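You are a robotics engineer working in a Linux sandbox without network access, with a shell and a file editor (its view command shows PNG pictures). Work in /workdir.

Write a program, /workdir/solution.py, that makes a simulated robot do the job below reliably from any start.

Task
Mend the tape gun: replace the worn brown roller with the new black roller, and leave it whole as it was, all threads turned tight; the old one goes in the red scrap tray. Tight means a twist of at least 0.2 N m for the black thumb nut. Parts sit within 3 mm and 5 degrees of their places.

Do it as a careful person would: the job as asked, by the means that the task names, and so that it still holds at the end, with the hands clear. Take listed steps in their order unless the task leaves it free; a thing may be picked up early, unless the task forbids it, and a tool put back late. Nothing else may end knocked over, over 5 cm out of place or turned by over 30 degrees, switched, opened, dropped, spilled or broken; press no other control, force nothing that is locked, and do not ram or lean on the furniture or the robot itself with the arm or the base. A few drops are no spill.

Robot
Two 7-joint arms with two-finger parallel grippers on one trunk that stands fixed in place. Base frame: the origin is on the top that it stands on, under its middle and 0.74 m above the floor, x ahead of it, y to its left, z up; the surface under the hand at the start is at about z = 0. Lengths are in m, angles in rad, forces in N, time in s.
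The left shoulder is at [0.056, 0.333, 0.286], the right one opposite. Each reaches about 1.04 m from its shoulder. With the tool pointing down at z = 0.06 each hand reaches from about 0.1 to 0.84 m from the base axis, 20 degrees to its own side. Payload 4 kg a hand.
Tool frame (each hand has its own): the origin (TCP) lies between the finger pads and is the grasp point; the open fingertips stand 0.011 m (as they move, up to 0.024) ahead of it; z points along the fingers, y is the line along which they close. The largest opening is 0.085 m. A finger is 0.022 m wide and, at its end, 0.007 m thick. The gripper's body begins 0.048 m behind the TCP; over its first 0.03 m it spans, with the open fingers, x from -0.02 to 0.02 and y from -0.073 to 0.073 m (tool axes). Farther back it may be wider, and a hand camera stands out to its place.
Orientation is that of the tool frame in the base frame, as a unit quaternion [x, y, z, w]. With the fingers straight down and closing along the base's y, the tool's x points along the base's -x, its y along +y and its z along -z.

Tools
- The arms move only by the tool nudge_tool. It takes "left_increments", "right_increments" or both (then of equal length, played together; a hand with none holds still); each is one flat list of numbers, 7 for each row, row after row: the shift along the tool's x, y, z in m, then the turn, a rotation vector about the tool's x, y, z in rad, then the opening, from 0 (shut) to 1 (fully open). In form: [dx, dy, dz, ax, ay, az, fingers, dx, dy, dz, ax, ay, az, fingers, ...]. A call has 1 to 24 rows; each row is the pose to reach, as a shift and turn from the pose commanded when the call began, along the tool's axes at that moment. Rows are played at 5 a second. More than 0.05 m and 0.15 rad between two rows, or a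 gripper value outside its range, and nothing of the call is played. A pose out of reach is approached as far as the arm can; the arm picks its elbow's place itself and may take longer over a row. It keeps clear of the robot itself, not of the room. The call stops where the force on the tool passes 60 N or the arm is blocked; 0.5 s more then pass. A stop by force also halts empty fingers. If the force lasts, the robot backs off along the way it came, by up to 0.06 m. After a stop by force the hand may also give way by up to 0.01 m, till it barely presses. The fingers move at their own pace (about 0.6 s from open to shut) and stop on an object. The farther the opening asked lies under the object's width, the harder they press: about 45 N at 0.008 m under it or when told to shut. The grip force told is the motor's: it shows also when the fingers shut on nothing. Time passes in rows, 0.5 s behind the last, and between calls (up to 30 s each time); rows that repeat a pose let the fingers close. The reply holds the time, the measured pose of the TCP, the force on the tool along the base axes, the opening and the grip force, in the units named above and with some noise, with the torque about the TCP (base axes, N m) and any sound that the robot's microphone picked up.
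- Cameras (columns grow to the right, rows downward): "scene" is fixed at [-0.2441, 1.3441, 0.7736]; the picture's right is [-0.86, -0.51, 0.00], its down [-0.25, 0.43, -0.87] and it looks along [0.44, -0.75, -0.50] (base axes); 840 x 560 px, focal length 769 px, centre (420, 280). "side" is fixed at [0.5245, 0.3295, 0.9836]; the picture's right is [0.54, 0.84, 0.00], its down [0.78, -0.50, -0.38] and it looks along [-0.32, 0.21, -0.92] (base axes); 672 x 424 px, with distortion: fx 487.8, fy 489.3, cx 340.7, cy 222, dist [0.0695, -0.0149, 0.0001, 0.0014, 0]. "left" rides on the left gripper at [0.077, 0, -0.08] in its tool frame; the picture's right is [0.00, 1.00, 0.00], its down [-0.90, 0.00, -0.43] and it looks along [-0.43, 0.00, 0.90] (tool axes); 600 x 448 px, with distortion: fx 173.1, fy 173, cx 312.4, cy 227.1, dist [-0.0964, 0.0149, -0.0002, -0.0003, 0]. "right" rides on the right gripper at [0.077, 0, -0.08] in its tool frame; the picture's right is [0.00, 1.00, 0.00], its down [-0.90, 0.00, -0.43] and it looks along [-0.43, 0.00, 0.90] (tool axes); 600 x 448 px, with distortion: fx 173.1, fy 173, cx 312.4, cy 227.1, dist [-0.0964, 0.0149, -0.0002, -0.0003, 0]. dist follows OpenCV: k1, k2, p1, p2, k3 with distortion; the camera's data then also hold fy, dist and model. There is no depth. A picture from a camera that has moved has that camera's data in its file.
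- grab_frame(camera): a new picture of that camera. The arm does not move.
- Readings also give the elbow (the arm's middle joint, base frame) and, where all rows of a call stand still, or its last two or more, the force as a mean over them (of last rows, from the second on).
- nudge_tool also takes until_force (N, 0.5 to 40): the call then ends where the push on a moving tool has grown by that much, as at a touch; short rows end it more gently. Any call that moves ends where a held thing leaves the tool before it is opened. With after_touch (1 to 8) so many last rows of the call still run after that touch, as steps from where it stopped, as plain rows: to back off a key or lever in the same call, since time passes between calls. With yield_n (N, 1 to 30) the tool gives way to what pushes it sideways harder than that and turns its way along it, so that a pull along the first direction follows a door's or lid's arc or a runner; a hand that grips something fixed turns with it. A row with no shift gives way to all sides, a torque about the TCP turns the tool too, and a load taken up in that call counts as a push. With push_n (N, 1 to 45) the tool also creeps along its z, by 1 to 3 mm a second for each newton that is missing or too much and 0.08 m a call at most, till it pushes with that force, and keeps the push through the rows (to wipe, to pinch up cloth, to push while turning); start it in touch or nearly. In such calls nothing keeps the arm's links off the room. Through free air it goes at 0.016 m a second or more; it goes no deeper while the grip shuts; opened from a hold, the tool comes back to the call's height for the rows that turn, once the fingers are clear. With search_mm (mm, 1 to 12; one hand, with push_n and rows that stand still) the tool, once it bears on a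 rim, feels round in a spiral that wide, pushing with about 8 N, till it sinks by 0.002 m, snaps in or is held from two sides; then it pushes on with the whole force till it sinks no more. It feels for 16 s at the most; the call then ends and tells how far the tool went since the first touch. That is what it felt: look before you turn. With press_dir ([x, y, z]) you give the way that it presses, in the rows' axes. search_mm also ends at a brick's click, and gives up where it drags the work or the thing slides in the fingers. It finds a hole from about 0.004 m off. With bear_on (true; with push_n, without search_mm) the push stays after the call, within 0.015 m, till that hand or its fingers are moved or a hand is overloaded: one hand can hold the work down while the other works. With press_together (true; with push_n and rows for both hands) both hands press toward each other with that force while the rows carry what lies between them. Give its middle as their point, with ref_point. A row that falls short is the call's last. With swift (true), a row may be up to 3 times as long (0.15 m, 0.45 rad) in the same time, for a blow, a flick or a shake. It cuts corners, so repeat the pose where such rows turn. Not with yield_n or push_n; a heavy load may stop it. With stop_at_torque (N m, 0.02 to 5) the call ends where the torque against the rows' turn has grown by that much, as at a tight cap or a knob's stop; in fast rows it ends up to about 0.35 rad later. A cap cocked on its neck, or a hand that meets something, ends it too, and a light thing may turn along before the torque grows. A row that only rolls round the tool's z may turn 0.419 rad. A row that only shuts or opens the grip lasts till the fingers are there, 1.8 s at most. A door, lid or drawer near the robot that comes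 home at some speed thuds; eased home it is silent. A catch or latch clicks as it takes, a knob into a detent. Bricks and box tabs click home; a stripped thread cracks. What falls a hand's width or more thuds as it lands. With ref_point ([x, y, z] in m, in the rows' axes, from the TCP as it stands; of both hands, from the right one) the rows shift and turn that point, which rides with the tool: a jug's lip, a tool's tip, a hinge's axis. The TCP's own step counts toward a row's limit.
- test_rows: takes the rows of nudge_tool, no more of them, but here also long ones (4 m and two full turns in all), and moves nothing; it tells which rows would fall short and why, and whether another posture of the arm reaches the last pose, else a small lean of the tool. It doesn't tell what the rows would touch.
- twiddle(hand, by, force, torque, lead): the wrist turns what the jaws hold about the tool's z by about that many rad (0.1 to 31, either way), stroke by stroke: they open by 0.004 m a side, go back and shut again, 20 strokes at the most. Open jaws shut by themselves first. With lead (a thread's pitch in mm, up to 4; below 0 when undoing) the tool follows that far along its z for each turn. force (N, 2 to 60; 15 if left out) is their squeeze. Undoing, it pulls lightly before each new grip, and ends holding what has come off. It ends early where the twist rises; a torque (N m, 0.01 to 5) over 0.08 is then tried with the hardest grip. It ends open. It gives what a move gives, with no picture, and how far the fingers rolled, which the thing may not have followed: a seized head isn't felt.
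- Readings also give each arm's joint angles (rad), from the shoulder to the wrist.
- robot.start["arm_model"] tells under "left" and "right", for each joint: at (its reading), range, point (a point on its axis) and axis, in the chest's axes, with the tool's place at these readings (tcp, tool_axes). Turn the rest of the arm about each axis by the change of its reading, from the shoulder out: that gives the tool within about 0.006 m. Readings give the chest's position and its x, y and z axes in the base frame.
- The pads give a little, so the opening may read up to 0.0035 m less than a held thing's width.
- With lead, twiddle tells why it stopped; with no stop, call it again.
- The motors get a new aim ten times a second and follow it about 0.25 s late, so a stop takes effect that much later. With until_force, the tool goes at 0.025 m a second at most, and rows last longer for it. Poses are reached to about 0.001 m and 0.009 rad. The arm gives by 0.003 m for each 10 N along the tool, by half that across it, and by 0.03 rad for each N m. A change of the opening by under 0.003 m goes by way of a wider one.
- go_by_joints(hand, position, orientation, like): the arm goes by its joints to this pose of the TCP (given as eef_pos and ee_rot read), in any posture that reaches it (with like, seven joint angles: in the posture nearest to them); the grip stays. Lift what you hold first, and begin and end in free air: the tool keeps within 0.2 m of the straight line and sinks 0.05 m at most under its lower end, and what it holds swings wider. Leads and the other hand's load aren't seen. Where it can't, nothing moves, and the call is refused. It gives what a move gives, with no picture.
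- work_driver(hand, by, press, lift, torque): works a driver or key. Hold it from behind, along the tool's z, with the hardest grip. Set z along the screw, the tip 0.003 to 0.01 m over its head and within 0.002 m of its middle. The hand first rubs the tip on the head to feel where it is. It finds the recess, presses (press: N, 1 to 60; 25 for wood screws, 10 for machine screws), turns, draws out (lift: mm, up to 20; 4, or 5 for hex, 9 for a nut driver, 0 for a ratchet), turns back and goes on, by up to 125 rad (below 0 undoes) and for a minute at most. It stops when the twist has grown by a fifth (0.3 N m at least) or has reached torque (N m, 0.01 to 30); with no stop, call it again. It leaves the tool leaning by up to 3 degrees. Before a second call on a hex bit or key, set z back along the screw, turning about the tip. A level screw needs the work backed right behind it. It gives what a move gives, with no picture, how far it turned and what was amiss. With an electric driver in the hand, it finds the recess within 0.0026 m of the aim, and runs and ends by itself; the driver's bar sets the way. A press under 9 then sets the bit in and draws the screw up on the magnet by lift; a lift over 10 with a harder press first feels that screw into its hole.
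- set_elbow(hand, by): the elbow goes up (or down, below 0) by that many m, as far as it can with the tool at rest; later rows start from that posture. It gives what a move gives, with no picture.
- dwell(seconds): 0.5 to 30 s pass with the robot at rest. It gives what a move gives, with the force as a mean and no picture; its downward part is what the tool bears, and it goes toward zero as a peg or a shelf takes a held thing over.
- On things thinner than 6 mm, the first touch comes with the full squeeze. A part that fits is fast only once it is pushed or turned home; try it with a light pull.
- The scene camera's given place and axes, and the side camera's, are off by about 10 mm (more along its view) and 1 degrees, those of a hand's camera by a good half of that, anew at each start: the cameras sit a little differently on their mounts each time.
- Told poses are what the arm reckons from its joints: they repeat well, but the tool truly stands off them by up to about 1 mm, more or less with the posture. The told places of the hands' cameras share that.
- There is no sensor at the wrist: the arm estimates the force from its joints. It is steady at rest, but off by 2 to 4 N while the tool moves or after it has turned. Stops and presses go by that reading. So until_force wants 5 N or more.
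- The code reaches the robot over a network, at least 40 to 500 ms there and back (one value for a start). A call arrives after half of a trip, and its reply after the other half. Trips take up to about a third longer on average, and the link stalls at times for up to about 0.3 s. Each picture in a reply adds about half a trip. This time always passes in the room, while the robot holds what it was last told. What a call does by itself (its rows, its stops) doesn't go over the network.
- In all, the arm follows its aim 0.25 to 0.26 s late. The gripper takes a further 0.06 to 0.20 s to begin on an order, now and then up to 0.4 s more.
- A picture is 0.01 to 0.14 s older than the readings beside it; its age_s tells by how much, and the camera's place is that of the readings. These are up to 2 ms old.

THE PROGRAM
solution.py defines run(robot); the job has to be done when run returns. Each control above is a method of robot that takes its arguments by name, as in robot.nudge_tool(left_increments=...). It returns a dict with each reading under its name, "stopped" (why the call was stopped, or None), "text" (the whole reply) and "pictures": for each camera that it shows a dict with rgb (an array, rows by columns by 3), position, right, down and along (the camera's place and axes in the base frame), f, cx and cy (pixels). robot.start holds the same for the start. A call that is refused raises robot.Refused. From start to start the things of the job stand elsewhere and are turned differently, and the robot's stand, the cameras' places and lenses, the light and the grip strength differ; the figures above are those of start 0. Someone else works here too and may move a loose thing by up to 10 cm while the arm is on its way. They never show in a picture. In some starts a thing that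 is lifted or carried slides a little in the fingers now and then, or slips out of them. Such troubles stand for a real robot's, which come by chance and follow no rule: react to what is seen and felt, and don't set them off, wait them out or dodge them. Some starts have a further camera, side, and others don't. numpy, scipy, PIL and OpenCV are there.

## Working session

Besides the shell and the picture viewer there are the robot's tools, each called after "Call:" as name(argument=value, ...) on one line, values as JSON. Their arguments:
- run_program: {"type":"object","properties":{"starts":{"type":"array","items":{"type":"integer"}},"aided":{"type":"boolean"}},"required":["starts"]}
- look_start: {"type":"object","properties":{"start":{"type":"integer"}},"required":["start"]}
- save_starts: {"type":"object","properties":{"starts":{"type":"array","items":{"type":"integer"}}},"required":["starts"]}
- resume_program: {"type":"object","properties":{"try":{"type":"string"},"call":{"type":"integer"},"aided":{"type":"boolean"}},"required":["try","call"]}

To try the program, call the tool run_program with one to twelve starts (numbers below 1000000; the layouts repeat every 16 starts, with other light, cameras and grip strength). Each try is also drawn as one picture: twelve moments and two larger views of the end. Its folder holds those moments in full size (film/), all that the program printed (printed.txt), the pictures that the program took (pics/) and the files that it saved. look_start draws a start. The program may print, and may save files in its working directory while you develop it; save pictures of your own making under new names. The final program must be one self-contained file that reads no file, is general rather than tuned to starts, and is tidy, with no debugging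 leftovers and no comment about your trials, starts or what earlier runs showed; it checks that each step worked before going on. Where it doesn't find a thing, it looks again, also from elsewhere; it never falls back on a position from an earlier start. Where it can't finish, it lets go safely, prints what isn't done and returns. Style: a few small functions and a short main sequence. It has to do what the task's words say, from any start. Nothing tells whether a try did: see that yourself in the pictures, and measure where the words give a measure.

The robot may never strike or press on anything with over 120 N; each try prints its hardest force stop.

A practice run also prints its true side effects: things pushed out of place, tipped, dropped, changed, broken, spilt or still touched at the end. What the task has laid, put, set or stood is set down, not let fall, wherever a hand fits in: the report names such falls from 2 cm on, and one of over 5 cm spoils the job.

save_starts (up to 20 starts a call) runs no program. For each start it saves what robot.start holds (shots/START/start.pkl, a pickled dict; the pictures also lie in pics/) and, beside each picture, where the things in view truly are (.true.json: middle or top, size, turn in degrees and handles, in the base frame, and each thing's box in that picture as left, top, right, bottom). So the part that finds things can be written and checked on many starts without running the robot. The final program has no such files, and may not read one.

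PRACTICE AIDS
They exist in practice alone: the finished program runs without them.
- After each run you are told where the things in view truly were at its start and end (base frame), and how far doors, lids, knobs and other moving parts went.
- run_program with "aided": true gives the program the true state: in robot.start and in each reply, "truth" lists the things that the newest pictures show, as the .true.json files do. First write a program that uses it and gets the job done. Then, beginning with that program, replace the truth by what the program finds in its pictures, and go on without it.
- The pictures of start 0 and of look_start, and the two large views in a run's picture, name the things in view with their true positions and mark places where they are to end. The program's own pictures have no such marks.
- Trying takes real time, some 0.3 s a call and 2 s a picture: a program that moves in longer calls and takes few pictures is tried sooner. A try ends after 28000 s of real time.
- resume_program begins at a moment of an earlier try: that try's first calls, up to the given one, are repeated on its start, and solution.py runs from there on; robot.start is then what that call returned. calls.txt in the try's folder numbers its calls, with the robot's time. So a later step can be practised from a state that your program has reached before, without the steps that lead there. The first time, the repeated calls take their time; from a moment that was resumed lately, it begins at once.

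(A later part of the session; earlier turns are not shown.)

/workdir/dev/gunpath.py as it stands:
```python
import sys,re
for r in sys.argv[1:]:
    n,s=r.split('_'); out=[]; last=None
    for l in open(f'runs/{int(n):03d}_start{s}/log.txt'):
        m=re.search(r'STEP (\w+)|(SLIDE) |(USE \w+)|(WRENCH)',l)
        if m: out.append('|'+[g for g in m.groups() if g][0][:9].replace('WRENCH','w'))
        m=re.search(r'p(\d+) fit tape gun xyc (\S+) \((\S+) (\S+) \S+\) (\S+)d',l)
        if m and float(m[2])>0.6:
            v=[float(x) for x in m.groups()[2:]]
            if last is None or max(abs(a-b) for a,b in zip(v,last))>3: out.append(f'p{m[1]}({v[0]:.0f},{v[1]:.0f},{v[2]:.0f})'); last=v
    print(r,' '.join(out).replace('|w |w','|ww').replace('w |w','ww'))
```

Call:
run_program(starts=[80,88,91,96,97,98,99,100,101,102,103,105], aided=true)

```text
start 80: the program ran to its end; ended at 1121 s after 1006 calls; force stops 0; side effects: none; picture: runs/029_start80/film.png
truly, at the start (base frame, m): orange tape gun middle [0.279, 0.484, 0.036], turned 6.0 degrees; new black roller middle [0.384, 0.752, 0.023], turned -38.0 degrees; blue guard middle [0.203, 0.511, 0.029], turned 6.0 degrees; orange side cover middle [0.209, 0.505, 0.063], turned 6.0 degrees; black thumb nut middle [0.215, 0.548, 0.065], turned 6.0 degrees; black thumb nut middle [0.225, 0.465, 0.065], turned 6.0 degrees; worn brown roller middle [0.194, 0.502, 0.027], turned 6.0 degrees; red scrap tray top [0.256, 0.27, 0.004], turned -102.0 degrees; thermal printer middle [0.31, -0.075, 0.068], turned -90.0 degrees; green spares tray middle [0.245, 0.718, 0.011], turned -104.0 degrees; red scrap tray middle [0.256, 0.27, 0.011], turned -102.0 degrees; green plug middle [0.14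, -0.161, 0.005], turned 0.0 degrees
truly, at the end (base frame, m): orange tape gun middle [0.278, 0.484, 0.036], turned 6.0 degrees; new black roller middle [0.194, 0.503, 0.027], turned -77.0 degrees; blue guard middle [0.204, 0.512, 0.029], turned 6.0 degrees; orange side cover middle [0.209, 0.506, 0.063], turned 6.0 degrees; black thumb nut middle [0.216, 0.549, 0.065], turned -11.0 degrees; black thumb nut middle [0.224, 0.465, 0.065], turned -17.0 degrees; worn brown roller middle [0.257, 0.27, 0.027], turned 154.0 degrees; red scrap tray top [0.256, 0.27, 0.004], turned -102.0 degrees; small computer middle [0.295, -0.4, 0.036], turned -90.0 degrees; green spares tray middle [0.245, 0.718, 0.011], turned -104.0 degrees; thermal printer middle [0.31, -0.075, 0.068], turned -90.0 degrees; red scrap tray middle [0.256, 0.27, 0.011], turned -102.0 degrees; tape gun leaflet middle [0.576, 0.409, 0.133], turned -105.0 degrees; postal scale middle [0.3, -0.565, 0.04], turned -90.0 degrees

start 88: the program ran to its end; ended at 1206 s after 1010 calls; force stops 0; side effects: none; picture: runs/029_start88/film.png
truly, at the start (base frame, m): orange tape gun middle [0.247, 0.275, 0.036], turned 1.0 degrees; new black roller middle [0.268, 0.464, 0.027], turned 70.0 degrees; blue guard middle [0.174, 0.31, 0.029], turned 1.0 degrees; orange side cover middle [0.179, 0.303, 0.063], turned 1.0 degrees; black thumb nut middle [0.19, 0.346, 0.065], turned 1.0 degrees; black thumb nut middle [0.191, 0.262, 0.065], turned 1.0 degrees; worn brown roller middle [0.165, 0.301, 0.027], turned 1.0 degrees; red scrap tray top [0.214, 0.063, 0.004], turned -105.0 degrees; tape gun leaflet middle [0.575, 0.356, 0.133], turned -86.0 degrees; red scrap tray middle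 [0.214, 0.063, 0.011], turned -105.0 degrees; green spares tray middle [0.251, 0.492, 0.011], turned -105.0 degrees; thermal printer middle [0.31, -0.275, 0.068], turned -90.0 degrees
truly, at the end (base frame, m): orange tape gun middle [0.25, 0.276, 0.036], turned 0.0 degrees; new black roller middle [0.167, 0.303, 0.027], turned 87.0 degrees; blue guard middle [0.178, 0.311, 0.029], turned 0.0 degrees; orange side cover middle [0.183, 0.304, 0.063], turned 0.0 degrees; black thumb nut middle [0.194, 0.347, 0.065], turned -14.0 degrees; black thumb nut middle [0.194, 0.263, 0.065], turned -20.0 degrees; worn brown roller middle [0.213, 0.063, 0.027], turned 0.0 degrees; red scrap tray top [0.214, 0.063, 0.004], turned -105.0 degrees; red scrap tray middle [0.214, 0.063, 0.011], turned -105.0 degrees; green spares tray middle [0.251, 0.491, 0.011], turned -105.0 degrees; tape gun leaflet middle [0.575, 0.356, 0.133], turned -86.0 degrees

start 91: the program ran to its end; ended at 791 s after 607 calls; force stops 0; side effects: none; picture: runs/029_start91/film.png
truly, at the start (base frame, m): orange tape gun middle [0.269, 0.093, 0.036], turned -1.0 degrees; new black roller middle [0.189, 0.244, 0.023], turned -141.0 degrees; blue guard middle [0.197, 0.129, 0.029], turned -1.0 degrees; orange side cover middle [0.202, 0.123, 0.063], turned -1.0 degrees; black thumb nut middle [0.213, 0.165, 0.065], turned -1.0 degrees; black thumb nut middle [0.212, 0.081, 0.065], turned -1.0 degrees; worn brown roller middle [0.187, 0.121, 0.027], turned -1.0 degrees; red scrap tray top [0.288, -0.147, 0.004], turned -58.0 degrees; green spares tray middle [0.307, 0.295, 0.011], turned -98.0 degrees; red scrap tray middle [0.288, -0.147, 0.011], turned -58.0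 degrees; tape gun leaflet middle [0.591, 0.179, 0.133], turned -79.0 degrees
truly, at the end (base frame, m): orange tape gun middle [0.254, 0.086, 0.036], turned 13.0 degrees; new black roller middle [0.168, 0.093, 0.027], turned -126.0 degrees; blue guard middle [0.175, 0.104, 0.029], turned 13.0 degrees; orange side cover middle [0.222, 0.103, 0.033], turned 13.0 degrees; black thumb nut middle [0.182, 0.142, 0.071], turned 35.0 degrees; black thumb nut middle [0.21, -0.011, 0.007], turned -5.0 degrees; worn brown roller middle [0.287, -0.148, 0.027], turned -25.0 degrees; red scrap tray top [0.288, -0.147, 0.004], turned -58.0 degrees; green spares tray middle [0.307, 0.295, 0.011], turned -98.0 degrees; red scrap tray middle [0.288, -0.147, 0.011], turned -58.0 degrees; tape gun leaflet middle [0.591, 0.179, 0.133], turned -79.0 degrees
screw_on: the thumb nut was not seen where it had been
screw_on: the thumb nut does not go onto its pins
screw_on: the thumb nut does not show in its place
screw_on: the thumb nut does not show in its place
screw_on: the thumb nut does not show in its place
screw_on: the thumb nut does not show in its place
Not done: screw on the thumb nut
Not done: screw on the thumb nut
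Not done: tighten the thumb nut
Not done: tighten the thumb nut
Not done: put back the tape gun

start 96: the program ran to its end; ended at 1640 s after 1022 calls; force stops 0; side effects: none; picture: runs/029_start96/film.png
truly, at the start (base frame, m): orange tape gun middle [0.279, 0.484, 0.036], turned 6.0 degrees; new black roller middle [0.384, 0.752, 0.023], turned -38.0 degrees; blue guard middle [0.203, 0.511, 0.029], turned 6.0 degrees; orange side cover middle [0.209, 0.505, 0.063], turned 6.0 degrees; black thumb nut middle [0.215, 0.548, 0.065], turned 6.0 degrees; black thumb nut middle [0.225, 0.465, 0.065], turned 6.0 degrees; worn brown roller middle [0.194, 0.502, 0.027], turned 6.0 degrees; red scrap tray top [0.256, 0.27, 0.004], turned -102.0 degrees; thermal printer middle [0.31, -0.075, 0.068], turned -90.0 degrees; green spares tray middle [0.245, 0.718, 0.011], turned -104.0 degrees; green plug middle [0.14, -0.161, 0.005], turned 0.0 degrees; red scrap tray middle [0.256, 0.27, 0.011], turned -102.0 degrees
truly, at the end (base frame, m): orange tape gun middle [0.28, 0.484, 0.036], turned 5.0 degrees; new black roller middle [0.195, 0.503, 0.027], turned -16.0 degrees; blue guard middle [0.205, 0.512, 0.029], turned 6.0 degrees; orange side cover middle [0.21, 0.506, 0.063], turned 5.0 degrees; black thumb nut middle [0.217, 0.549, 0.065], turned -6.0 degrees; black thumb nut middle [0.225, 0.465, 0.065], turned -12.0 degrees; worn brown roller middle [0.256, 0.27, 0.027], turned -26.0 degrees; red scrap tray top [0.256, 0.27, 0.004], turned -102.0 degrees; small computer middle [0.295, -0.4, 0.036], turned -90.0 degrees; green spares tray middle [0.245, 0.718, 0.011], turned -104.0 degrees; red scrap tray middle [0.256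, 0.27, 0.011], turned -102.0 degrees; thermal printer middle [0.31, -0.075, 0.068], turned -90.0 degrees; tape gun leaflet middle [0.576, 0.409, 0.133], turned -105.0 degrees; postal scale middle [0.3, -0.565, 0.04], turned -90.0 degrees
put_on: the blue guard was not seen where it had been

start 97: the program ran to its end; ended at 1197 s after 1000 calls; force stops 0; side effects: none; picture: runs/029_start97/film.png
truly, at the start (base frame, m): orange tape gun middle [0.335, 0.27, 0.036], turned 0.0 degrees; new black roller middle [0.278, 0.474, 0.027], turned -134.0 degrees; blue guard middle [0.263, 0.305, 0.029], turned 0.0 degrees; orange side cover middle [0.268, 0.299, 0.063], turned 0.0 degrees; black thumb nut middle [0.279, 0.341, 0.065], turned 0.0 degrees; black thumb nut middle [0.279, 0.257, 0.065], turned 0.0 degrees; worn brown roller middle [0.253, 0.297, 0.027], turned 0.0 degrees; red scrap tray top [0.211, 0.065, 0.004], turned -113.0 degrees; green spares tray middle [0.242, 0.485, 0.011], turned -72.0 degrees; tape gun leaflet middle [0.561, 0.247, 0.133], turned -88.0 degrees; red scrap tray middle [0.211, 0.065, 0.011], turned -113.0 degrees; thermal printer middle [0.31, -0.275, 0.068], turned -90.0 degrees
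truly, at the end (base frame, m): orange tape gun middle [0.336, 0.27, 0.036], turned -1.0 degrees; new black roller middle [0.254, 0.298, 0.027], turned -121.0 degrees; blue guard middle [0.264, 0.306, 0.029], turned -1.0 degrees; orange side cover middle [0.268, 0.299, 0.063], turned -1.0 degrees; black thumb nut middle [0.28, 0.341, 0.065], turned -11.0 degrees; black thumb nut middle [0.279, 0.257, 0.065], turned -16.0 degrees; worn brown roller middle [0.211, 0.065, 0.027], turned -8.0 degrees; red scrap tray top [0.211, 0.065, 0.004], turned -113.0 degrees; tape gun leaflet middle [0.561, 0.247, 0.133], turned -88.0 degrees; red scrap tray middle [0.211, 0.065, 0.011], turned -113.0 degrees; green spares tray middle [0.242, 0.485, 0.011], turned -72.0 degrees

start 98: the program ran to its end; ended at 1131 s after 972 calls; force stops 0; side effects: none; picture: runs/029_start98/film.png
truly, at the start (base frame, m): orange tape gun middle [0.19, 0.078, 0.036], turned -5.0 degrees; new black roller middle [0.144, 0.261, 0.023], turned 107.0 degrees; blue guard middle [0.121, 0.119, 0.029], turned -5.0 degrees; orange side cover middle [0.125, 0.112, 0.063], turned -5.0 degrees; black thumb nut middle [0.14, 0.153, 0.065], turned -5.0 degrees; black thumb nut middle [0.133, 0.069, 0.065], turned -5.0 degrees; worn brown roller middle [0.11, 0.111, 0.027], turned -5.0 degrees; red scrap tray top [0.288, -0.172, 0.004], turned -88.0 degrees; tape gun leaflet middle [0.557, 0.091, 0.133], turned -84.0 degrees; red scrap tray middle [0.288, -0.172, 0.011], turned -88.0 degrees; green spares tray middle [0.264, 0.33, 0.011], turned -92.0 degrees
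truly, at the end (base frame, m): orange tape gun middle [0.191, 0.077, 0.036], turned -5.0 degrees; new black roller middle [0.112, 0.112, 0.027], turned 146.0 degrees; blue guard middle [0.123, 0.12, 0.029], turned -6.0 degrees; orange side cover middle [0.128, 0.113, 0.063], turned -5.0 degrees; black thumb nut middle [0.142, 0.153, 0.065], turned -17.0 degrees; black thumb nut middle [0.134, 0.07, 0.065], turned -19.0 degrees; worn brown roller middle [0.287, -0.172, 0.027], turned -26.0 degrees; red scrap tray top [0.288, -0.172, 0.004], turned -88.0 degrees; green spares tray middle [0.264, 0.33, 0.011], turned -92.0 degrees; red scrap tray middle [0.288, -0.172, 0.011], turned -88.0 degrees

start 99: the program ran to its end; ended at 1648 s after 1004 calls; force stops 0; side effects: none; picture: runs/029_start99/film.png
truly, at the start (base frame, m): orange tape gun middle [0.283, 0.228, 0.036], turned -5.0 degrees; new black roller middle [0.275, 0.444, 0.023], turned -133.0 degrees; blue guard middle [0.214, 0.269, 0.029], turned -5.0 degrees; orange side cover middle [0.219, 0.262, 0.063], turned -5.0 degrees; black thumb nut middle [0.233, 0.303, 0.065], turned -5.0 degrees; black thumb nut middle [0.226, 0.219, 0.065], turned -5.0 degrees; worn brown roller middle [0.203, 0.261, 0.027], turned -5.0 degrees; red scrap tray top [0.195, 0.022, 0.004], turned -85.0 degrees; tape gun leaflet middle [0.523, 0.245, 0.133], turned -90.0 degrees; green spares tray middle [0.176, 0.444, 0.011], turned -102.0 degrees; red scrap tray middle [0.195, 0.022, 0.011], turned -85.0 degrees
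truly, at the end (base frame, m): orange tape gun middle [0.283, 0.228, 0.036], turned -6.0 degrees; new black roller middle [0.204, 0.264, 0.027], turned -124.0 degrees; blue guard middle [0.215, 0.271, 0.029], turned -5.0 degrees; orange side cover middle [0.219, 0.263, 0.063], turned -6.0 degrees; black thumb nut middle [0.234, 0.305, 0.065], turned -16.0 degrees; black thumb nut middle [0.226, 0.221, 0.065], turned -17.0 degrees; worn brown roller middle [0.195, 0.023, 0.027], turned -9.0 degrees; red scrap tray top [0.195, 0.022, 0.004], turned -85.0 degrees; tape gun leaflet middle [0.523, 0.245, 0.133], turned -90.0 degrees; green spares tray middle [0.176, 0.444, 0.011], turned -102.0 degrees; red scrap tray middle [0.195, 0.022, 0.011], turned -85.0 degrees
put_on: the blue guard was not seen where it had been

start 100: the program ran to its end; ended at 1132 s after 969 calls; force stops 0; side effects: none; picture: runs/029_start100/film.png
truly, at the start (base frame, m): orange tape gun middle [0.315, -0.115, 0.036], turned -10.0 degrees; new black roller middle [0.115, -0.055, 0.023], turned 86.0 degrees; blue guard middle [0.25, -0.067, 0.029], turned -10.0 degrees; orange side cover middle [0.254, -0.075, 0.063], turned -10.0 degrees; black thumb nut middle [0.272, -0.035, 0.065], turned -10.0 degrees; black thumb nut middle [0.258, -0.118, 0.065], turned -10.0 degrees; worn brown roller middle [0.239, -0.074, 0.027], turned -10.0 degrees; red scrap tray top [0.218, -0.354, 0.004], turned -63.0 degrees; tape gun leaflet middle [0.563, -0.114, 0.133], turned -86.0 degrees; thermal printer middle [0.31, -0.675, 0.068], turned -90.0 degrees; red scrap tray middle [0.218, -0.354, 0.011], turned -63.0 degrees; green spares tray middle [0.21, 0.092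, 0.011], turned -83.0 degrees
truly, at the end (base frame, m): orange tape gun middle [0.304, -0.12, 0.036], turned -18.0 degrees; new black roller middle [0.234, -0.069, 0.027], turned 25.0 degrees; blue guard middle [0.246, -0.065, 0.029], turned -17.0 degrees; orange side cover middle [0.249, -0.072, 0.063], turned -18.0 degrees; black thumb nut middle [0.272, -0.035, 0.065], turned -118.0 degrees; black thumb nut middle [0.247, -0.115, 0.065], turned -37.0 degrees; worn brown roller middle [0.219, -0.354, 0.027], turned -108.0 degrees; red scrap tray top [0.218, -0.354, 0.004], turned -63.0 degrees; tape gun leaflet middle [0.563, -0.114, 0.133], turned -86.0 degrees; green spares tray middle [0.21, 0.092, 0.011], turned -83.0 degrees; red scrap tray middle [0.218, -0.354, 0.011], turned -63.0 degrees

start 101: the program ran to its end; ended at 1161 s after 1020 calls; force stops 0; side effects: none; picture: runs/029_start101/film.png
truly, at the start (base frame, m): orange tape gun middle [0.234, 0.241, 0.036], turned 0.0 degrees; new black roller middle [0.344, 0.392, 0.023], turned -18.0 degrees; blue guard middle [0.161, 0.276, 0.029], turned 0.0 degrees; orange side cover middle [0.166, 0.27, 0.063], turned 0.0 degrees; black thumb nut middle [0.177, 0.312, 0.065], turned 0.0 degrees; black thumb nut middle [0.178, 0.228, 0.065], turned 0.0 degrees; worn brown roller middle [0.151, 0.268, 0.027], turned 0.0 degrees; red scrap tray top [0.179, 0.004, 0.004], turned -129.0 degrees; tape gun leaflet middle [0.493, 0.316, 0.133], turned -93.0 degrees; red scrap tray middle [0.179, 0.004, 0.011], turned -129.0 degrees; green spares tray middle [0.177, 0.462, 0.011], turned -64.0 degrees
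truly, at the end (base frame, m): orange tape gun middle [0.234, 0.242, 0.036], turned 0.0 degrees; new black roller middle [0.152, 0.27, 0.027], turned -4.0 degrees; blue guard middle [0.163, 0.277, 0.029], turned 0.0 degrees; orange side cover middle [0.167, 0.27, 0.063], turned -1.0 degrees; black thumb nut middle [0.179, 0.313, 0.065], turned -6.0 degrees; black thumb nut middle [0.178, 0.229, 0.065], turned -22.0 degrees; worn brown roller middle [0.18, 0.004, 0.027], turned -24.0 degrees; red scrap tray top [0.179, 0.004, 0.004], turned -129.0 degrees; tape gun leaflet middle [0.493, 0.316, 0.133], turned -93.0 degrees; green spares tray middle [0.177, 0.462, 0.011], turned -64.0 degrees; red scrap tray middle [0.179, 0.004, 0.011], turned -129.0 degrees

start 102: the program ran to its end; ended at 1368 s after 988 calls; force stops 0; side effects: none; picture: runs/029_start102/film.png
truly, at the start (base frame, m): orange tape gun middle [0.357, 0.168, 0.036], turned -37.0 degrees; new black roller middle [0.473, 0.466, 0.023], turned -71.0 degrees; blue guard middle [0.322, 0.24, 0.029], turned -37.0 degrees; orange side cover middle [0.322, 0.232, 0.063], turned -37.0 degrees; black thumb nut middle [0.356, 0.259, 0.065], turned -37.0 degrees; black thumb nut middle [0.305, 0.192, 0.065], turned -37.0 degrees; worn brown roller middle [0.309, 0.239, 0.027], turned -37.0 degrees; red scrap tray top [0.109, 0.095, 0.004], turned -159.0 degrees; tape gun leaflet middle [0.534, -0.021, 0.133], turned -134.0 degrees; green spares tray middle [0.508, 0.379, 0.011], turned -145.0 degrees; red scrap tray middle [0.109, 0.095, 0.011], turned -159.0 degrees
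truly, at the end (base frame, m): orange tape gun middle [0.358, 0.168, 0.036], turned -38.0 degrees; new black roller middle [0.31, 0.24, 0.027], turned -114.0 degrees; blue guard middle [0.323, 0.24, 0.029], turned -37.0 degrees; orange side cover middle [0.322, 0.232, 0.063], turned -38.0 degrees; black thumb nut middle [0.357, 0.258, 0.065], turned 40.0 degrees; black thumb nut middle [0.306, 0.192, 0.065], turned -58.0 degrees; worn brown roller middle [0.109, 0.095, 0.027], turned -69.0 degrees; red scrap tray top [0.109, 0.095, 0.004], turned -159.0 degrees; tape gun leaflet middle [0.534, -0.021, 0.133], turned -134.0 degrees; green spares tray middle [0.508, 0.379, 0.011], turned -145.0 degrees; red scrap tray middle [0.109, 0.095, 0.011], turned -159.0 degrees; thermal printer middle [-0.046, -0.202, 0.068], turned -135.0 degrees
put_on: the blue guard was not seen where it had been

start 103: the program ran to its end; ended at 1231 s after 1023 calls; force stops 0; side effects: none; picture: runs/029_start103/film.png
truly, at the start (base frame, m): orange tape gun middle [0.234, 0.172, 0.036], turned -5.0 degrees; new black roller middle [0.386, 0.324, 0.023], turned 98.0 degrees; blue guard middle [0.165, 0.213, 0.029], turned -5.0 degrees; orange side cover middle [0.17, 0.206, 0.063], turned -5.0 degrees; black thumb nut middle [0.184, 0.247, 0.065], turned -5.0 degrees; black thumb nut middle [0.177, 0.163, 0.065], turned -5.0 degrees; worn brown roller middle [0.155, 0.206, 0.027], turned -5.0 degrees; red scrap tray top [0.219, -0.036, 0.004], turned -94.0 degrees; red scrap tray middle [0.219, -0.036, 0.011], turned -94.0 degrees; tape gun leaflet middle [0.604, 0.228, 0.133], turned -86.0 degrees; green spares tray middle [0.255, 0.394, 0.011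], turned -96.0 degrees
truly, at the end (base frame, m): orange tape gun middle [0.234, 0.172, 0.036], turned -6.0 degrees; new black roller middle [0.155, 0.207, 0.027], turned 122.0 degrees; blue guard middle [0.166, 0.214, 0.029], turned -6.0 degrees; orange side cover middle [0.171, 0.207, 0.063], turned -6.0 degrees; black thumb nut middle [0.186, 0.248, 0.065], turned -18.0 degrees; black thumb nut middle [0.177, 0.164, 0.065], turned -13.0 degrees; worn brown roller middle [0.219, -0.035, 0.027], turned 7.0 degrees; red scrap tray top [0.219, -0.036, 0.004], turned -94.0 degrees; green spares tray middle [0.255, 0.394, 0.011], turned -96.0 degrees; red scrap tray middle [0.219, -0.036, 0.011], turned -94.0 degrees

start 105: the program ran to its end; ended at 779 s after 553 calls; force stops 0; side effects: none; picture: runs/029_start105/film.png
truly, at the start (base frame, m): orange tape gun middle [0.214, 0.076, 0.036], turned -9.0 degrees; new black roller middle [0.188, 0.264, 0.023], turned 147.0 degrees; blue guard middle [0.148, 0.123, 0.029], turned -9.0 degrees; orange side cover middle [0.152, 0.115, 0.063], turned -9.0 degrees; black thumb nut middle [0.17, 0.155, 0.065], turned -9.0 degrees; black thumb nut middle [0.156, 0.072, 0.065], turned -9.0 degrees; worn brown roller middle [0.137, 0.116, 0.027], turned -9.0 degrees; red scrap tray top [0.292, -0.167, 0.004], turned -83.0 degrees; tape gun leaflet middle [0.486, 0.092, 0.133], turned -86.0 degrees; red scrap tray middle [0.292, -0.167, 0.011], turned -83.0 degrees; green spares tray middle [0.309, 0.297, 0.011], turned -89.0 degrees
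truly, at the end (base frame, m): orange tape gun middle [0.2, 0.055, 0.036], turned 15.0 degrees; new black roller middle [0.114, 0.059, 0.027], turned 162.0 degrees; blue guard middle [0.121, 0.07, 0.029], turned 16.0 degrees; orange side cover middle [0.122, 0.06, 0.069], turned 23.0 degrees; black thumb nut middle [0.139, -0.005, 0.007], turned -7.0 degrees; black thumb nut middle [0.18, -0.059, 0.007], turned -11.0 degrees; worn brown roller middle [0.292, -0.168, 0.027], turned -36.0 degrees; red scrap tray top [0.292, -0.167, 0.004], turned -83.0 degrees; tape gun leaflet middle [0.486, 0.092, 0.133], turned -86.0 degrees; green spares tray middle [0.309, 0.297, 0.011], turned -89.0 degrees; red scrap tray middle [0.292, -0.167, 0.011], turned -83.0 degrees
screw_on: the thumb nut was not seen where it had been
screw_on: the thumb nut was not seen where it had been
screw_on: the thumb nut was not seen where it had been
screw_on: the thumb nut was not seen where it had been
screw_on: the thumb nut was not seen where it had been
screw_on: the thumb nut was not seen where it had been
Not done: screw on the thumb nut
Not done: screw on the thumb nut
Not done: tighten the thumb nut
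Not done: tighten the thumb nut
Not done: put back the tape gun
```

```bash
cd /workdir; sed -n '/STEP put_on side cover/,/STEP screw_on/p' runs/029_start91/log.txt | cut -c1-260; echo; sed -n '/STEP put_on side cover/,/!!/p' runs/029_start105/log.txt | cut -c1-260
```

```text
[439 594s] STEP put_on side cover rt 1540
[445 599s]   p131 fit side cover xyc 0.99 (60.0 140.6 0.0) 17.2d tilt 0.0 err (-0.5 0.4 0.0) true 17d 0 
[447 601s]   p132 fit side cover xyc 0.91 (60.4 140.7 0.0) 17.1d tilt 0.0 err (-0.1 0.4 0.0) true 17d 0 
[450 604s]   TAKE  (60.4 140.7 0.0) 17.1d tilt 0.0 err (-0.1 0.4 0.0) true 17d 0 tool (60.7 141.2 31.6) h 107 lean 0 w 0.008 g 43.6
[451 607s]   CARRY side cover 1 goals -> (191.1 92.8 117.5) 15.8d tilt 0.4 err (0.5 0.9 -0.4) true 16d 1 h 106 lean 0
[452 607s]   p133 fit side cover xyzb 0.90 (191.0 92.7 117.2) 15.8d tilt 0.4 err (-0.5 0.7 -0.7) true 16d 1 
[452 607s]   p133 fit tape gun xyc 1.00 (190.9 93.8 0.0) 15.8d tilt 0.0 err (-0.2 1.1 0.0) true 16d 0 
[454 610s]   p134 fit side cover xyzb 0.87 (190.8 94.0 77.1) 15.8d tilt 0.3 err (0.2 0.9 0.1) true 16d 0 
[454 610s]   p134 fit tape gun xyc 0.99 (191.4 93.7 0.0) 15.7d tilt 0.0 err (0.3 0.9 0.0) true 16d 0 
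[457 613s]   FEED True (191.4 93.9 66.8) 15.3d tilt 0.3 err (-0.1 -0.1 -0.2) true 15d 0 tool (191.4 94.2 98.7) h 105 lean 1 w 0.008 g 42.9
[458 613s]   p135 fit side cover xyzb 0.95 (191.0 94.4 67.1) 15.3d tilt 0.1 err (-0.6 0.5 0.1) true 15d 1 
[458 613s]   p135 fit tape gun xyc 1.00 (191.3 93.9 0.0) 15.8d tilt 0.0 err (0.2 1.2 0.0) true 16d 0 
[459 615s]   SLIDE_HOME True (191.3 94.5 54.9) 15.3d tilt 0.3 err (-0.3 0.6 -0.1) true 15d 1 tool (191.7 94.4 86.5) h 105 lean 0 w 0.008 g 43.0
[462 617s]   p136 fit tape gun xyc 1.00 (191.4 93.9 0.0) 15.7d tilt 0.0 err (0.3 1.0 0.0) true 16d 0 
[462 617s]   p136 fit side cover xyz 0.95 (191.5 93.9 54.0) 15.7d tilt 0.0 err (-0.1 -0.1 -1.0) true 15d 1 
[462 617s] STEP screw_on thumb nut rt 1583

[437 654s] STEP put_on side cover rt 1577
[443 661s]   p129 fit side cover xyc 0.98 (420.5 -229.9 0.0) 12.4d tilt 0.0 err (0.7 -1.3 0.0) true 12d 0 
[445 663s]   p130 fit side cover xyc 0.95 (419.8 -229.7 0.0) 12.5d tilt 0.0 err (0.1 -1.1 0.0) true 12d 0 
[448 669s]   TAKE  (419.8 -229.7 0.0) 12.5d tilt 0.0 err (0.1 -1.1 0.0) true 12d 0 tool (419.7 -229.1 30.5) h -77 lean 0 w 0.0081 g 36.6
[449 674s]   CARRY side cover 1 goals -> (131.9 65.8 120.6) 11.6d tilt 0.2 err (0.2 -0.4 0.6) true 12d 0 h -78 lean -0
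[450 674s]   p131 fit side cover xyzb 0.92 (131.3 65.8 121.3) 11.6d tilt 0.6 err (0.5 -1.3 0.3) true 12d 0 
[450 674s]   p131 fit tape gun xyc 1.00 (131.2 66.0 0.0) 12.1d tilt 0.0 err (0.1 -0.8 0.0) true 12d 0 
[452 677s]   p132 fit side cover xyzb 0.90 (131.2 66.7 76.5) 12.1d tilt 0.3 err (-0.5 -0.6 0.5) true 12d 1 
[452 677s]   p132 fit tape gun xyc 0.99 (131.1 66.4 0.0) 12.2d tilt 0.0 err (0.1 -0.3 0.0) true 12d 0 
[455 681s]   FEED True (131.3 67.0 67.1) 12.1d tilt 0.3 err (-0.5 -0.3 0.0) true 12d 0 tool (131.7 67.4 97.2) h -78 lean -0 w 0.0081 g 36.9
[456 681s]   p133 fit side cover xyzb 0.99 (131.1 66.5 67.1) 12.1d tilt 0.4 err (-0.7 -0.8 0.0) true 12d 0 
[456 681s]   p133 fit tape gun xyc 0.99 (131.1 66.0 0.0) 12.2d tilt 0.0 err (0.1 -0.6 0.0) true 12d 0 
[457 684s]   SLIDE_HOME True (130.7 66.4 55.5) 12.1d tilt 0.2 err (-1.0 -0.9 0.5) true 12d 0 tool (131.4 67.5 85.6) h -78 lean 0 w 0.0081 g 37.4
[460 686s]   p134 fit tape gun xyc 1.00 (131.1 66.3 0.0) 12.1d tilt 0.0 err (0.1 -0.4 0.0) true 12d 0 
[460 686s]   p134 fit side cover xyz 0.98 (131.2 66.3 55.9) 12.1d tilt 0.0 err (0.4 -1.0 0.9) true 12d 1 
[460 686s] STEP screw_on thumb nut rt 1626
[466 695s]   p135 fit thumb nut xy 1.00 (139.0 -2.9 4.0) 1.8d tilt 0.0 err (-0.0 2.1 3.5) true -7d 0 
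[467 697s]    MOVED orange side cover [0.116, 0.06, 0.072] 10.0 32 by 11
[468 697s]   p136 fit thumb nut xy 0.00 (139.0 -2.9 4.0) 1.8d tilt 0.0 err (-0.0 2.1 3.5) true -7d 0 
[475 704s]   p138 fit thumb nut xyz 0.19 (122.3 107.3 57.6) 12.1d tilt 0.0 err (-16.7 112.3 57.1) true -7d 0 
[475 704s]   p138 fit thumb nut xy 0.78 (231.9 4.2 0.0) 15.0d tilt 0.0 err (51.9 63.2 -0.5) true -11d 0 
[475 704s]   p138 fit thumb nut xy 0.78 (231.9 4.2 0.0) 30.0d tilt 0.0 err (51.9 63.2 -0.5) true -11d 0 
[475 704s] !! screw_on: the thumb nut was not seen where it had been
```

```bash
cd /workdir && python dev/gunpath.py 29_91; python dev/gunpath.py 29_105; python dev/gunpath.py 29_100
```

```text
29_91 |unscrew |USE right p5(210,122,-0) p27(212,126,-1) |w p31(209,119,2) p38(206,116,6) p43(204,111,9) p52(205,109,13) |unscrew p59(209,109,13) |w p78(205,103,16) p79(200,97,16) p81(197,95,15) p90(194,95,17) |set_aside |set_aside |scrap |put_on |put_on p130(190,94,16) |put_on |screw_on p147(192,100,14) |withdraw
29_105 |unscrew |USE right p5(169,111,-9) p6(164,114,-10) |w p38(167,117,-8) p41(171,114,-7) p42(167,109,-5) p46(165,103,-2) p48(161,98,0) |unscreww p73(161,97,4) p75(155,94,4) p77(151,88,6) p78(148,83,6) p81(143,77,8) p89(142,76,11) p90(137,71,11) p91(133,65,12) |set_aside |set_aside |scrap |put_on |put_on |put_on |screw_on |withdraw
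29_100 |unscrew |USE right p5(275,-73,-10) p6(263,-76,-10) |w p36(263,-78,-7) p45(264,-78,-3) p51(270,-81,-1) p53(267,-77,-0) |unscreww p78(264,-78,3) p87(263,-79,6) p93(260,-78,8) |set_aside |set_aside |scrap |put_on |put_on |put_on |screw_on p150(259,-75,5) |screw_on p173(254,-75,3) p175(258,-74,2) |tighten |wwwww p252(255,-73,-2) p253(252,-73,-7) |w |tighten |wwwww p318(259,-74,-17) |w |put_back |withdraw
```

```bash
cd /workdir && sed -n '/STEP screw_on/,/does not show/p' runs/029_start91/log.txt | cut -c1-230 | head -60;  sed -n '/STEP screw_on/,/END/p' runs/029_start105/log.txt | cut -c1-200 | sed -n 8,40p; python dev/t25.py 29_105 66 95; cat dev/t25.py
```

```text
[462 617s] STEP screw_on thumb nut rt 1583
[468 622s]   p137 fit thumb nut xy 1.00 (151.2 31.4 4.0) 13.3d tilt 0.0 err (0.2 2.4 3.5) true -10d 0 
[470 623s]   p138 fit thumb nut xy 0.00 (151.2 31.4 4.0) 13.3d tilt 0.0 err (0.2 2.4 3.5) true -10d 0 
[477 629s]   p140 fit thumb nut xyz 0.12 (180.0 134.3 75.4) 15.7d tilt 0.0 err (29.0 105.3 74.9) true -10d 0 
[480 631s]   p141 fit thumb nut xyz 0.12 (180.0 134.3 75.1) 15.7d tilt 0.0 err (29.0 105.3 74.6) true -10d 0 
[483 636s]   p142 fit thumb nut xyz 0.12 (180.1 134.3 75.7) 15.7d tilt 0.0 err (29.1 105.3 75.2) true -10d 0 
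[486 640s]   p143 fit thumb nut xyz 0.12 (180.0 134.3 74.5) 15.7d tilt 0.0 err (29.0 105.3 74.0) true -10d 0 
[489 645s]   p144 fit thumb nut xyz 0.05 (180.0 134.3 71.2) 15.7d tilt 0.0 err (29.0 105.3 70.7) true -10d 0 
[489 645s]   p144 fit thumb nut xy 0.24 (105.7 328.9 0.0) 15.0d tilt 0.0 err (-45.3 299.9 -0.5) true -10d 0 
[489 645s]   p144 fit thumb nut xy 0.24 (105.7 328.9 0.0) 30.0d tilt 0.0 err (-45.3 299.9 -0.5) true -10d 0 
[489 645s]   p144 fit thumb nut xy 0.86 (150.4 30.1 0.0) 15.0d tilt 0.0 err (-0.6 1.1 -0.5) true -10d 0 
[489 645s]   p144 fit thumb nut xy 0.86 (150.4 30.1 0.0) 30.0d tilt 0.0 err (-0.6 1.1 -0.5) true -10d 0 
[489 645s] !! screw_on: the thumb nut was not seen where it had been
[495 649s]   p145 fit thumb nut xy 1.00 (151.6 31.7 4.0) 15.0d tilt 0.0 err (0.6 2.7 3.5) true -10d 0 
[496 650s]    MOVED orange side cover [0.176, 0.085, 0.072] 14.0 31 by 12
[497 650s]   p146 fit thumb nut xy 0.88 (152.9 32.6 4.0) 15.0d tilt 0.0 err (1.9 3.6 3.5) true -10d 0 
[498 652s]    MOVED new black roller [0.168, 0.092, 0.027] -126.0 0 by 8
[498 652s]    MOVED blue guard [0.175, 0.104, 0.029] 13.0 0 by 9
[498 652s]    MOVED orange side cover [0.189, 0.098, 0.072] 4.0 11 by 18
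[500 655s]   TAKE  (152.9 32.6 4.0) 15.0d tilt 0.0 err (1.9 3.6 3.5) true -10d 0 tool (152.6 32.1 30.6) h 60 lean 0 w 0.0244 g 36.3
[501 658s]   CARRY thumb nut 1 goals -> (180.3 135.1 122.9) 60.5d tilt 0.4 err (-0.7 3.2 3.4) true 36d 1 h 106 lean -0
[502 658s]   p147 fit thumb nut xyzb 0.88 (180.3 135.0 122.7) 60.5d tilt 0.7 err (-0.7 2.9 3.2) true 36d 0 
[502 658s]   p147 fit tape gun xyc 0.96 (192.1 100.5 0.0) 13.6d tilt 0.0 err (0.5 0.4 0.0) true 14d 0 
[504 660s]   p148 fit thumb nut xyzb 0.96 (182.5 142.1 79.2) 58.9d tilt 2.0 err (-0.5 2.9 3.7) true 34d 1 
[504 660s]   p148 fit tape gun xyc 1.00 (192.4 100.5 0.0) 13.5d tilt 0.0 err (0.7 0.4 0.0) true 14d 0 
[505 662s]    call {'until_force': 10} (182.0 143.2 105.8) F [0.6, -0.5, 3.5] T -0.18 w 0.0244 36.7 STOP 
[506 663s]    call {'until_force': 10} (182.0 141.9 105.9) F [-1.0, -0.8, 1.3] T 0.0 w 0.0244 36.7 STOP 
[507 664s]    call {'until_force': 5} (182.0 142.4 105.9) F [1.3, -1.2, 2.8] T -0.08 w 0.0244 36.3 STOP 
[508 666s]    call {'until_force': 8} (182.1 142.3 106.3) F [-0.6, 0.3, 0.8] T 0.2 w 0.0244 35.9 STOP 
[509 684s]    MOVED orange side cover [0.193, 0.101, 0.079] 5.0 1 by 7
[509 684s]    call {'push_n': 8, 'search_mm': 3} (185.5 143.1 105.5) F [-1.8, 3.4, 5.9] T 0.05 w 0.0244 36.0  ['the right tool went since the first touch: [0.0032, 0.0003, -0.0001]']
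[509 684s]   FEED False (185.6 142.7 78.5) 57.7d tilt 0.5 err (-0.4 3.6 4.0) true 33d 1 tool (185.5 143.1 105.5) h 103 lean -2 w 0.0244 g 36.0
[510 686s]    MOVED orange side cover [0.221, 0.102, 0.033] 13.0 62 by 54
[524 700s]   CARRY thumb nut 4 goals -> (140.7 -1.1 123.5) 13.6d tilt 0.3 err (1.7 2.9 3.0) true -11d 2 h 59 lean -2
[525 700s]   p152 fit thumb nut xyzb 1.00 (139.9 -0.9 124.0) 13.6d tilt 1.0 err (1.9 3.0 3.5) true -11d 2 
[528 705s]    call {'until_force': 5} (141.2 0.9 30.4) F [-0.8, -0.1, 0.5] T 0.03 w 0.0244 35.8 STOP 
[531 708s]   p153 fit thumb nut xy 1.00 (138.4 -2.9 0.0) 13.5d tilt 0.0 err (0.4 0.1 -0.5) true -11d 0 
[531 708s] !! screw_on: the thumb nut does not go onto its pins
[537 712s]   p154 fit thumb nut xy 1.00 (138.4 -2.8 0.0) 13.5d tilt 0.0 err (0.4 0.2 -0.5) true -11d 0 
[539 714s]   p155 fit thumb nut xy 1.00 (138.4 -2.9 0.0) 13.5d tilt 0.0 err (0.4 0.1 -0.5) true -11d 0 
[542 718s]   TAKE  (138.4 -2.9 0.0) 13.5d tilt 0.0 err (0.4 0.1 -0.5) true -10d 1 tool (138.6 -3.4 26.3) h 58 lean 0 w 0.0239 g 42.2
[543 721s]   CARRY thumb nut 1 goals -> (182.6 142.0 122.7) 58.4d tilt 0.5 err (0.6 0.1 -0.8) true 35d 1 h 103 lean -0
[544 721s]   p156 fit thumb nut xyzb 0.62 (182.4 141.9 122.8) 58.4d tilt 0.4 err (0.4 -0.0 -0.7) true 35d 1 
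[544 721s]   p156 fit tape gun xyc 0.99 (192.5 100.7 0.0) 13.7d tilt 0.0 err (0.9 0.7 0.0) true 14d 0 
[546 724s]   p157 fit thumb nut xyzb 0.55 (182.1 141.5 76.8) 58.9d tilt 0.1 err (0.1 0.5 -0.7) true 35d 1 
[546 724s]   p157 fit thumb nut xyzb 0.53 (182.3 140.9 76.3) 58.9d tilt 1.4 err (0.2 0.1 -1.2) true 35d 1 
[546 724s]   p157 fit tape gun xyc 0.99 (192.3 100.8 0.0) 13.4d tilt 0.0 err (0.6 0.6 0.0) true 14d 0 
[549 728s]   FEED True (182.3 141.6 66.7) 58.5d tilt 0.1 err (0.3 0.6 0.2) true 35d 1 tool (182.6 141.4 92.9) h 103 lean 0 w 0.0239 g 42.4
[550 728s]   p158 fit thumb nut xyzb 0.42 (182.2 141.6 66.6) 58.5d tilt 0.1 err (0.2 0.6 0.1) true 35d 1 
[550 728s]   p158 fit thumb nut xyzb 0.46 (182.0 142.4 67.3) 58.4d tilt 5.5 err (-0.2 2.0 0.8) true 35d 1 
[550 728s]   p158 fit tape gun xyc 1.00 (192.7 100.6 0.0) 13.5d tilt 0.0 err (1.0 0.4 0.0) true 14d 0 
[551 729s]   SLIDE_HOME True (182.3 142.1 64.6) 58.5d tilt 0.2 err (0.3 0.1 0.1) true 35d 0 tool (182.5 141.9 90.8) h 103 lean 0 w 0.0239 g 42.8
[554 731s]   p159 fit tape gun xyc 0.99 (192.8 101.3 0.0) 13.3d tilt 0.0 err (0.1 -0.1 0.0) true 13d 0 
[554 731s]   p159 fit thumb nut xyz 0.49 (183.0 142.1 63.6) 13.3d tilt 0.0 err (1.0 0.1 -0.9) true 35d 0 
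[554 731s] !! screw_on: the thumb nut does not show in its place
[475 704s] !! screw_on: the thumb nut was not seen where it had been
[481 710s]   p139 fit thumb nut xy 0.50 (234.3 0.4 0.0) 15.0d tilt 0.0 err (54.3 59.4 -0.5) true -11d 0 
[488 716s]   p141 fit thumb nut xyz 0.19 (122.3 107.3 57.7) 12.1d tilt 0.0 err (-16.7 112.3 57.2) true -7d 0 
[488 716s]   p141 fit thumb nut xy 0.33 (30.6 23.7 0.0) 15.0d tilt 0.0 err (-108.4 28.7 -0.5) true -7d 0 
[488 716s]   p141 fit thumb nut xy 0.33 (30.6 23.7 0.0) 30.0d tilt 0.0 err (-108.4 28.7 -0.5) true -7d 0 
[488 716s]   p141 fit thumb nut xy 0.80 (231.8 4.6 0.0) 15.0d tilt 0.0 err (51.8 63.6 -0.5) true -11d 0 
[488 716s]   p141 fit thumb nut xy 0.80 (231.8 4.6 0.0) 30.0d tilt 0.0 err (51.8 63.6 -0.5) true -11d 0 
[488 716s] !! screw_on: the thumb nut was not seen where it had been
[494 722s]   p142 fit thumb nut xy 0.48 (232.0 4.0 0.0) 15.0d tilt 0.0 err (52.0 63.0 -0.5) true -11d 0 
[501 729s]   p144 fit thumb nut xyz 0.23 (122.3 107.3 55.2) 12.1d tilt 0.0 err (-16.7 112.3 54.7) true -7d 0 
[501 729s]   p144 fit thumb nut xy 0.37 (33.2 17.6 0.0) 15.0d tilt 0.0 err (-105.8 22.6 -0.5) true -7d 0 
[501 729s]   p144 fit thumb nut xy 0.37 (33.2 17.6 0.0) 30.0d tilt 0.0 err (-105.8 22.6 -0.5) true -7d 0 
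[501 729s]   p144 fit thumb nut xy 0.78 (231.5 5.7 0.0) 15.0d tilt 0.0 err (51.5 64.7 -0.5) true -11d 0 
[501 729s]   p144 fit thumb nut xy 0.78 (231.5 5.7 0.0) 30.0d tilt 0.0 err (51.5 64.7 -0.5) true -11d 0 
[501 729s] !! screw_on: the thumb nut was not seen where it had been
[507 735s]   p145 fit thumb nut xy 0.44 (233.0 3.5 0.0) 15.0d tilt 0.0 err (53.0 62.5 -0.5) true -11d 0 
[514 741s]   p147 fit thumb nut xyz 0.20 (122.3 107.4 56.8) 12.1d tilt 0.0 err (-16.7 112.4 56.3) true -7d 0 
[514 741s]   p147 fit thumb nut xy 0.38 (30.9 23.1 0.0) 15.0d tilt 0.0 err (-108.1 28.1 -0.5) true -7d 0 
[514 741s]   p147 fit thumb nut xy 0.38 (30.9 23.1 0.0) 30.0d tilt 0.0 err (-108.1 28.1 -0.5) true -7d 0 
[514 741s]   p147 fit thumb nut xy 0.76 (231.1 5.9 0.0) 15.0d tilt 0.0 err (51.1 64.9 -0.5) true -11d 0 
[514 741s]   p147 fit thumb nut xy 0.76 (231.1 5.9 0.0) 30.0d tilt 0.0 err (51.1 64.9 -0.5) true -11d 0 
[514 741s]   p147 fit thumb nut xyc 0.43 (36.3 25.6 13.0) -93.0d tilt 90.0 err (-103.0 24.1 6.0) true -7d 0 
[514 741s]   p147 fit thumb nut xyc 0.89 (237.7 31.9 13.0) -152.2d tilt 90.0 err (92.9 33.9 6.0) true -7d 0 
[514 741s]   p147 fit thumb nut xyc 0.92 (223.4 23.9 13.0) 27.8d tilt 90.0 err (90.1 32.0 6.0) true -7d 0 
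[514 741s] !! screw_on: the thumb nut was not seen where it had been
[516 744s]   CARRY thumb nut 1 goals -> None
[527 753s]   CARRY thumb nut 4 goals -> None
[531 757s]   p151 fit thumb nut xyc 0.45 (223.7 28.1 17.0) 24.6d tilt 90.0 err (90.6 35.8 10.0) true -7d 0 
[538 762s]   p153 fit thumb nut xyz 0.18 (122.3 107.3 57.2) 12.1d tilt 0.0 err (-16.7 112.3 56.7) true -7d 0 
[538 762s]   p153 fit thumb nut xy 0.78 (231.6 4.3 0.0) 15.0d tilt 0.0 err (51.6 63.3 -0.5) true -11d 0 
[538 762s]   p153 fit thumb nut xy 0.78 (231.6 4.3 0.0) 30.0d tilt 0.0 err (51.6 63.3 -0.5) true -11d 0 
[538 762s] !! screw_on: the thumb nut was not seen where it had been
[544 768s]   p154 fit thumb nut xy 0.42 (233.6 1.4 0.0) 15.0d tilt 0.0 err (53.6 60.4 -0.5) true -11d 0 
66 0.90 tool [163.3  57.2  71.1] h 101 tilt [0.1 0.1] est-tool [ 0.2 -0.7] true-tool [-0.3 -0.2] 1.9
66 0.18 tool [163.3  57.2  71.1] h 101 tilt [0.1 0.1] est-tool [ 0.7 -0.7] true-tool [-0.3 -0.2] 10.2
67 0.87 tool [163.4  57.3  71. ] h 110 tilt [0.3 0.2] est-tool [ 0.3 -0.7] true-tool [-0.4 -0.3] 1.9
67 0.18 tool [163.4  57.3  71. ] h 110 tilt [0.3 0.2] est-tool [ 0.2 -0.7] true-tool [-0.4 -0.3] 9.8
68 0.88 tool [163.3  57.3  70.9] h 119 tilt [ 0.1 -0.1] est-tool [ 0.2 -0.6] true-tool [-0.3 -0.3] 1.8
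68 0.20 tool [163.3  57.3  70.9] h 119 tilt [ 0.1 -0.1] est-tool [ 0.3 -0.6] true-tool [-0.3 -0.3] 8.0
69 0.98 tool [163.4  56.4  71.4] h 119 tilt [ 0.3 -0. ] est-tool [0.2 0.9] true-tool [-0.4  0.6] 1.4
70 1.00 tool [163.5  56.   67.9] h 46 tilt [-0.4  0.1] est-tool [-0.6  0.8] true-tool [-0.5  1. ] 2.1
71 1.00 tool [162.9  56.   67.4] h 48 tilt [-0.1 -0. ] est-tool [-1.   0.1] true-tool [-0.9  0. ] 2.5
72 0.99 tool [162.6  55.6  67.9] h 47 tilt [ 0.5 -0. ] est-tool [-0.1 -0.2] true-tool [-0.6  0.4] 3.0
73 1.00 tool [163.   56.2  68.5] h 48 tilt [-0.4 -0.2] est-tool [ 0.4 -1.2] true-tool [ 0.  -1.2] 3.6
74 1.00 tool [163.7  55.   68.3] h 48 tilt [-0.1  0.2] est-tool [-0.5  1. ] true-tool [-0.7  1. ] 4.0
75 1.00 tool [161.6  56.   68.6] h 49 tilt [ 0.3 -0. ] est-tool [-3.4 -3.4] true-tool [-3.6 -3. ] 4.3
76 1.00 tool [158.6  52.9  68.9] h 49 tilt [-0.2 -0.1] est-tool [-0.4 -1.3] true-tool [-0.6 -0.9] 4.7
77 1.00 tool [157.7  52.4  69. ] h 50 tilt [-0.2  0.1] est-tool [-2.3 -5.7] true-tool [-2.7 -5.4] 5.6
78 1.00 tool [155.6  46.5  69.7] h 51 tilt [ 0.4 -0.1] est-tool [-3.3 -5.1] true-tool [-3.6 -5.5] 6.1
79 1.00 tool [152.8  41.4  69.9] h 51 tilt [-0.4  0.1] est-tool [ 0.5 -0.2] true-tool [ 0.2 -0.4] 6.9
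80 1.00 tool [151.8  41.9  70.5] h 52 tilt [0.1 0. ] est-tool [ 0.2 -0.1] true-tool [0.2 0.1] 6.7
81 1.00 tool [152.2  41.6  70. ] h 52 tilt [ 0.1 -0.2] est-tool [-3.6 -6.1] true-tool [-3.2 -6.6] 7.7
82 1.00 tool [148.6  34.9  69.8] h 52 tilt [0.1 0.3] est-tool [-0.5 -0.6] true-tool [-0.6 -0.9] 8.1
83 1.00 tool [148.6  35.7  71.2] h 53 tilt [ 0.2 -0.2] est-tool [ 1.8 -1.9] true-tool [ 1.4 -1.7] 9.2
84 1.00 tool [149.5  35.8  71.2] h 54 tilt [-0.3 -0. ] est-tool [ 0.3 -0.9] true-tool [ 0.5 -0.8] 9.2
85 1.00 tool [148.2  34.8  71. ] h 54 tilt [-0.3 -0. ] est-tool [-1.   0.4] true-tool [-1.2  0.2] 9.0
86 1.00 tool [148.5  35.8  70.9] h 54 tilt [ 0.1 -0.1] est-tool [ 1.1 -1.6] true-tool [ 1.5 -1.8] 10.0
87 1.00 tool [148.7  35.7  71.9] h 55 tilt [0.2 0.1] est-tool [ 1.1 -1.1] true-tool [ 1.3 -0.7] 10.2
88 1.00 tool [148.8  35.7  72.5] h 55 tilt [0.2 0.1] est-tool [-0.7 -0.5] true-tool [-0.8 -0.7] 10.0
89 1.00 tool [148.7  34.8  72.4] h 55 tilt [-0.1  0.1] est-tool [ 0.7 -0.5] true-tool [0.3 0.2] 10.9
90 1.00 tool [148.6  35.5  72.4] h 56 tilt [-0.1 -0.5] est-tool [-3.3 -5.9] true-tool [-3.6 -6.5] 11.4
91 1.00 tool [145.4  29.9  73.1] h 56 tilt [-0.1  0.5] est-tool [-3.7 -6.3] true-tool [-3.4 -5.9] 12.2
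92 1.00 tool [142.   23.1  72.9] h 57 tilt [ 0.1 -0.2] est-tool [-0.9  0. ] true-tool [-1.  -0.1] 12.6
93 1.00 tool [142.5  23.9  80.5] h 148 tilt [ 0.2 -0.1] est-tool [-1.2  0.3] true-tool [-1.5  0.1] 12.3

exec(open('dev/common.py').read())
for d,a,b in [('runs/0'+sys.argv[1].replace('_','_start'),int(sys.argv[2]),int(sys.argv[3]))]:
    F=pickle.load(open(d+'/fits.pkl','rb'))
    for f in F:
        if a<=f['pic']<=b and f['name']=='tape gun':
            y=42 if apply(inv(f['T']),f['tool'][:3,3])[1]>0 else -42
            s=apply(f['T'],np.array([0,y,65])*MM); t=apply(f['tool'],[0,0,PAD])
            n=min((np.array(t_['centre']) for t_ in f['truth'] if 'nut' in t_['name']),key=lambda c:norm(c-s))
            print(f['pic'],f"{f['share']:.2f}",'tool',np.round(t/MM,1),'h',round(heading_of(f['tool'])/DEG),'tilt',np.round(f['tool'][:2,2]/DEG,1),'est-tool',np.round((s-t)[:2]/MM,1),'true-tool',np.round((n-t)[:2]/MM,1),round(heading_of(f['T'])/DEG,1))
    print()
```

```bash
cd /workdir && FULL=1 python dev/show.py 3 29_105:135,136,138 29_91:137,138,147
```

```text
(no output)
```

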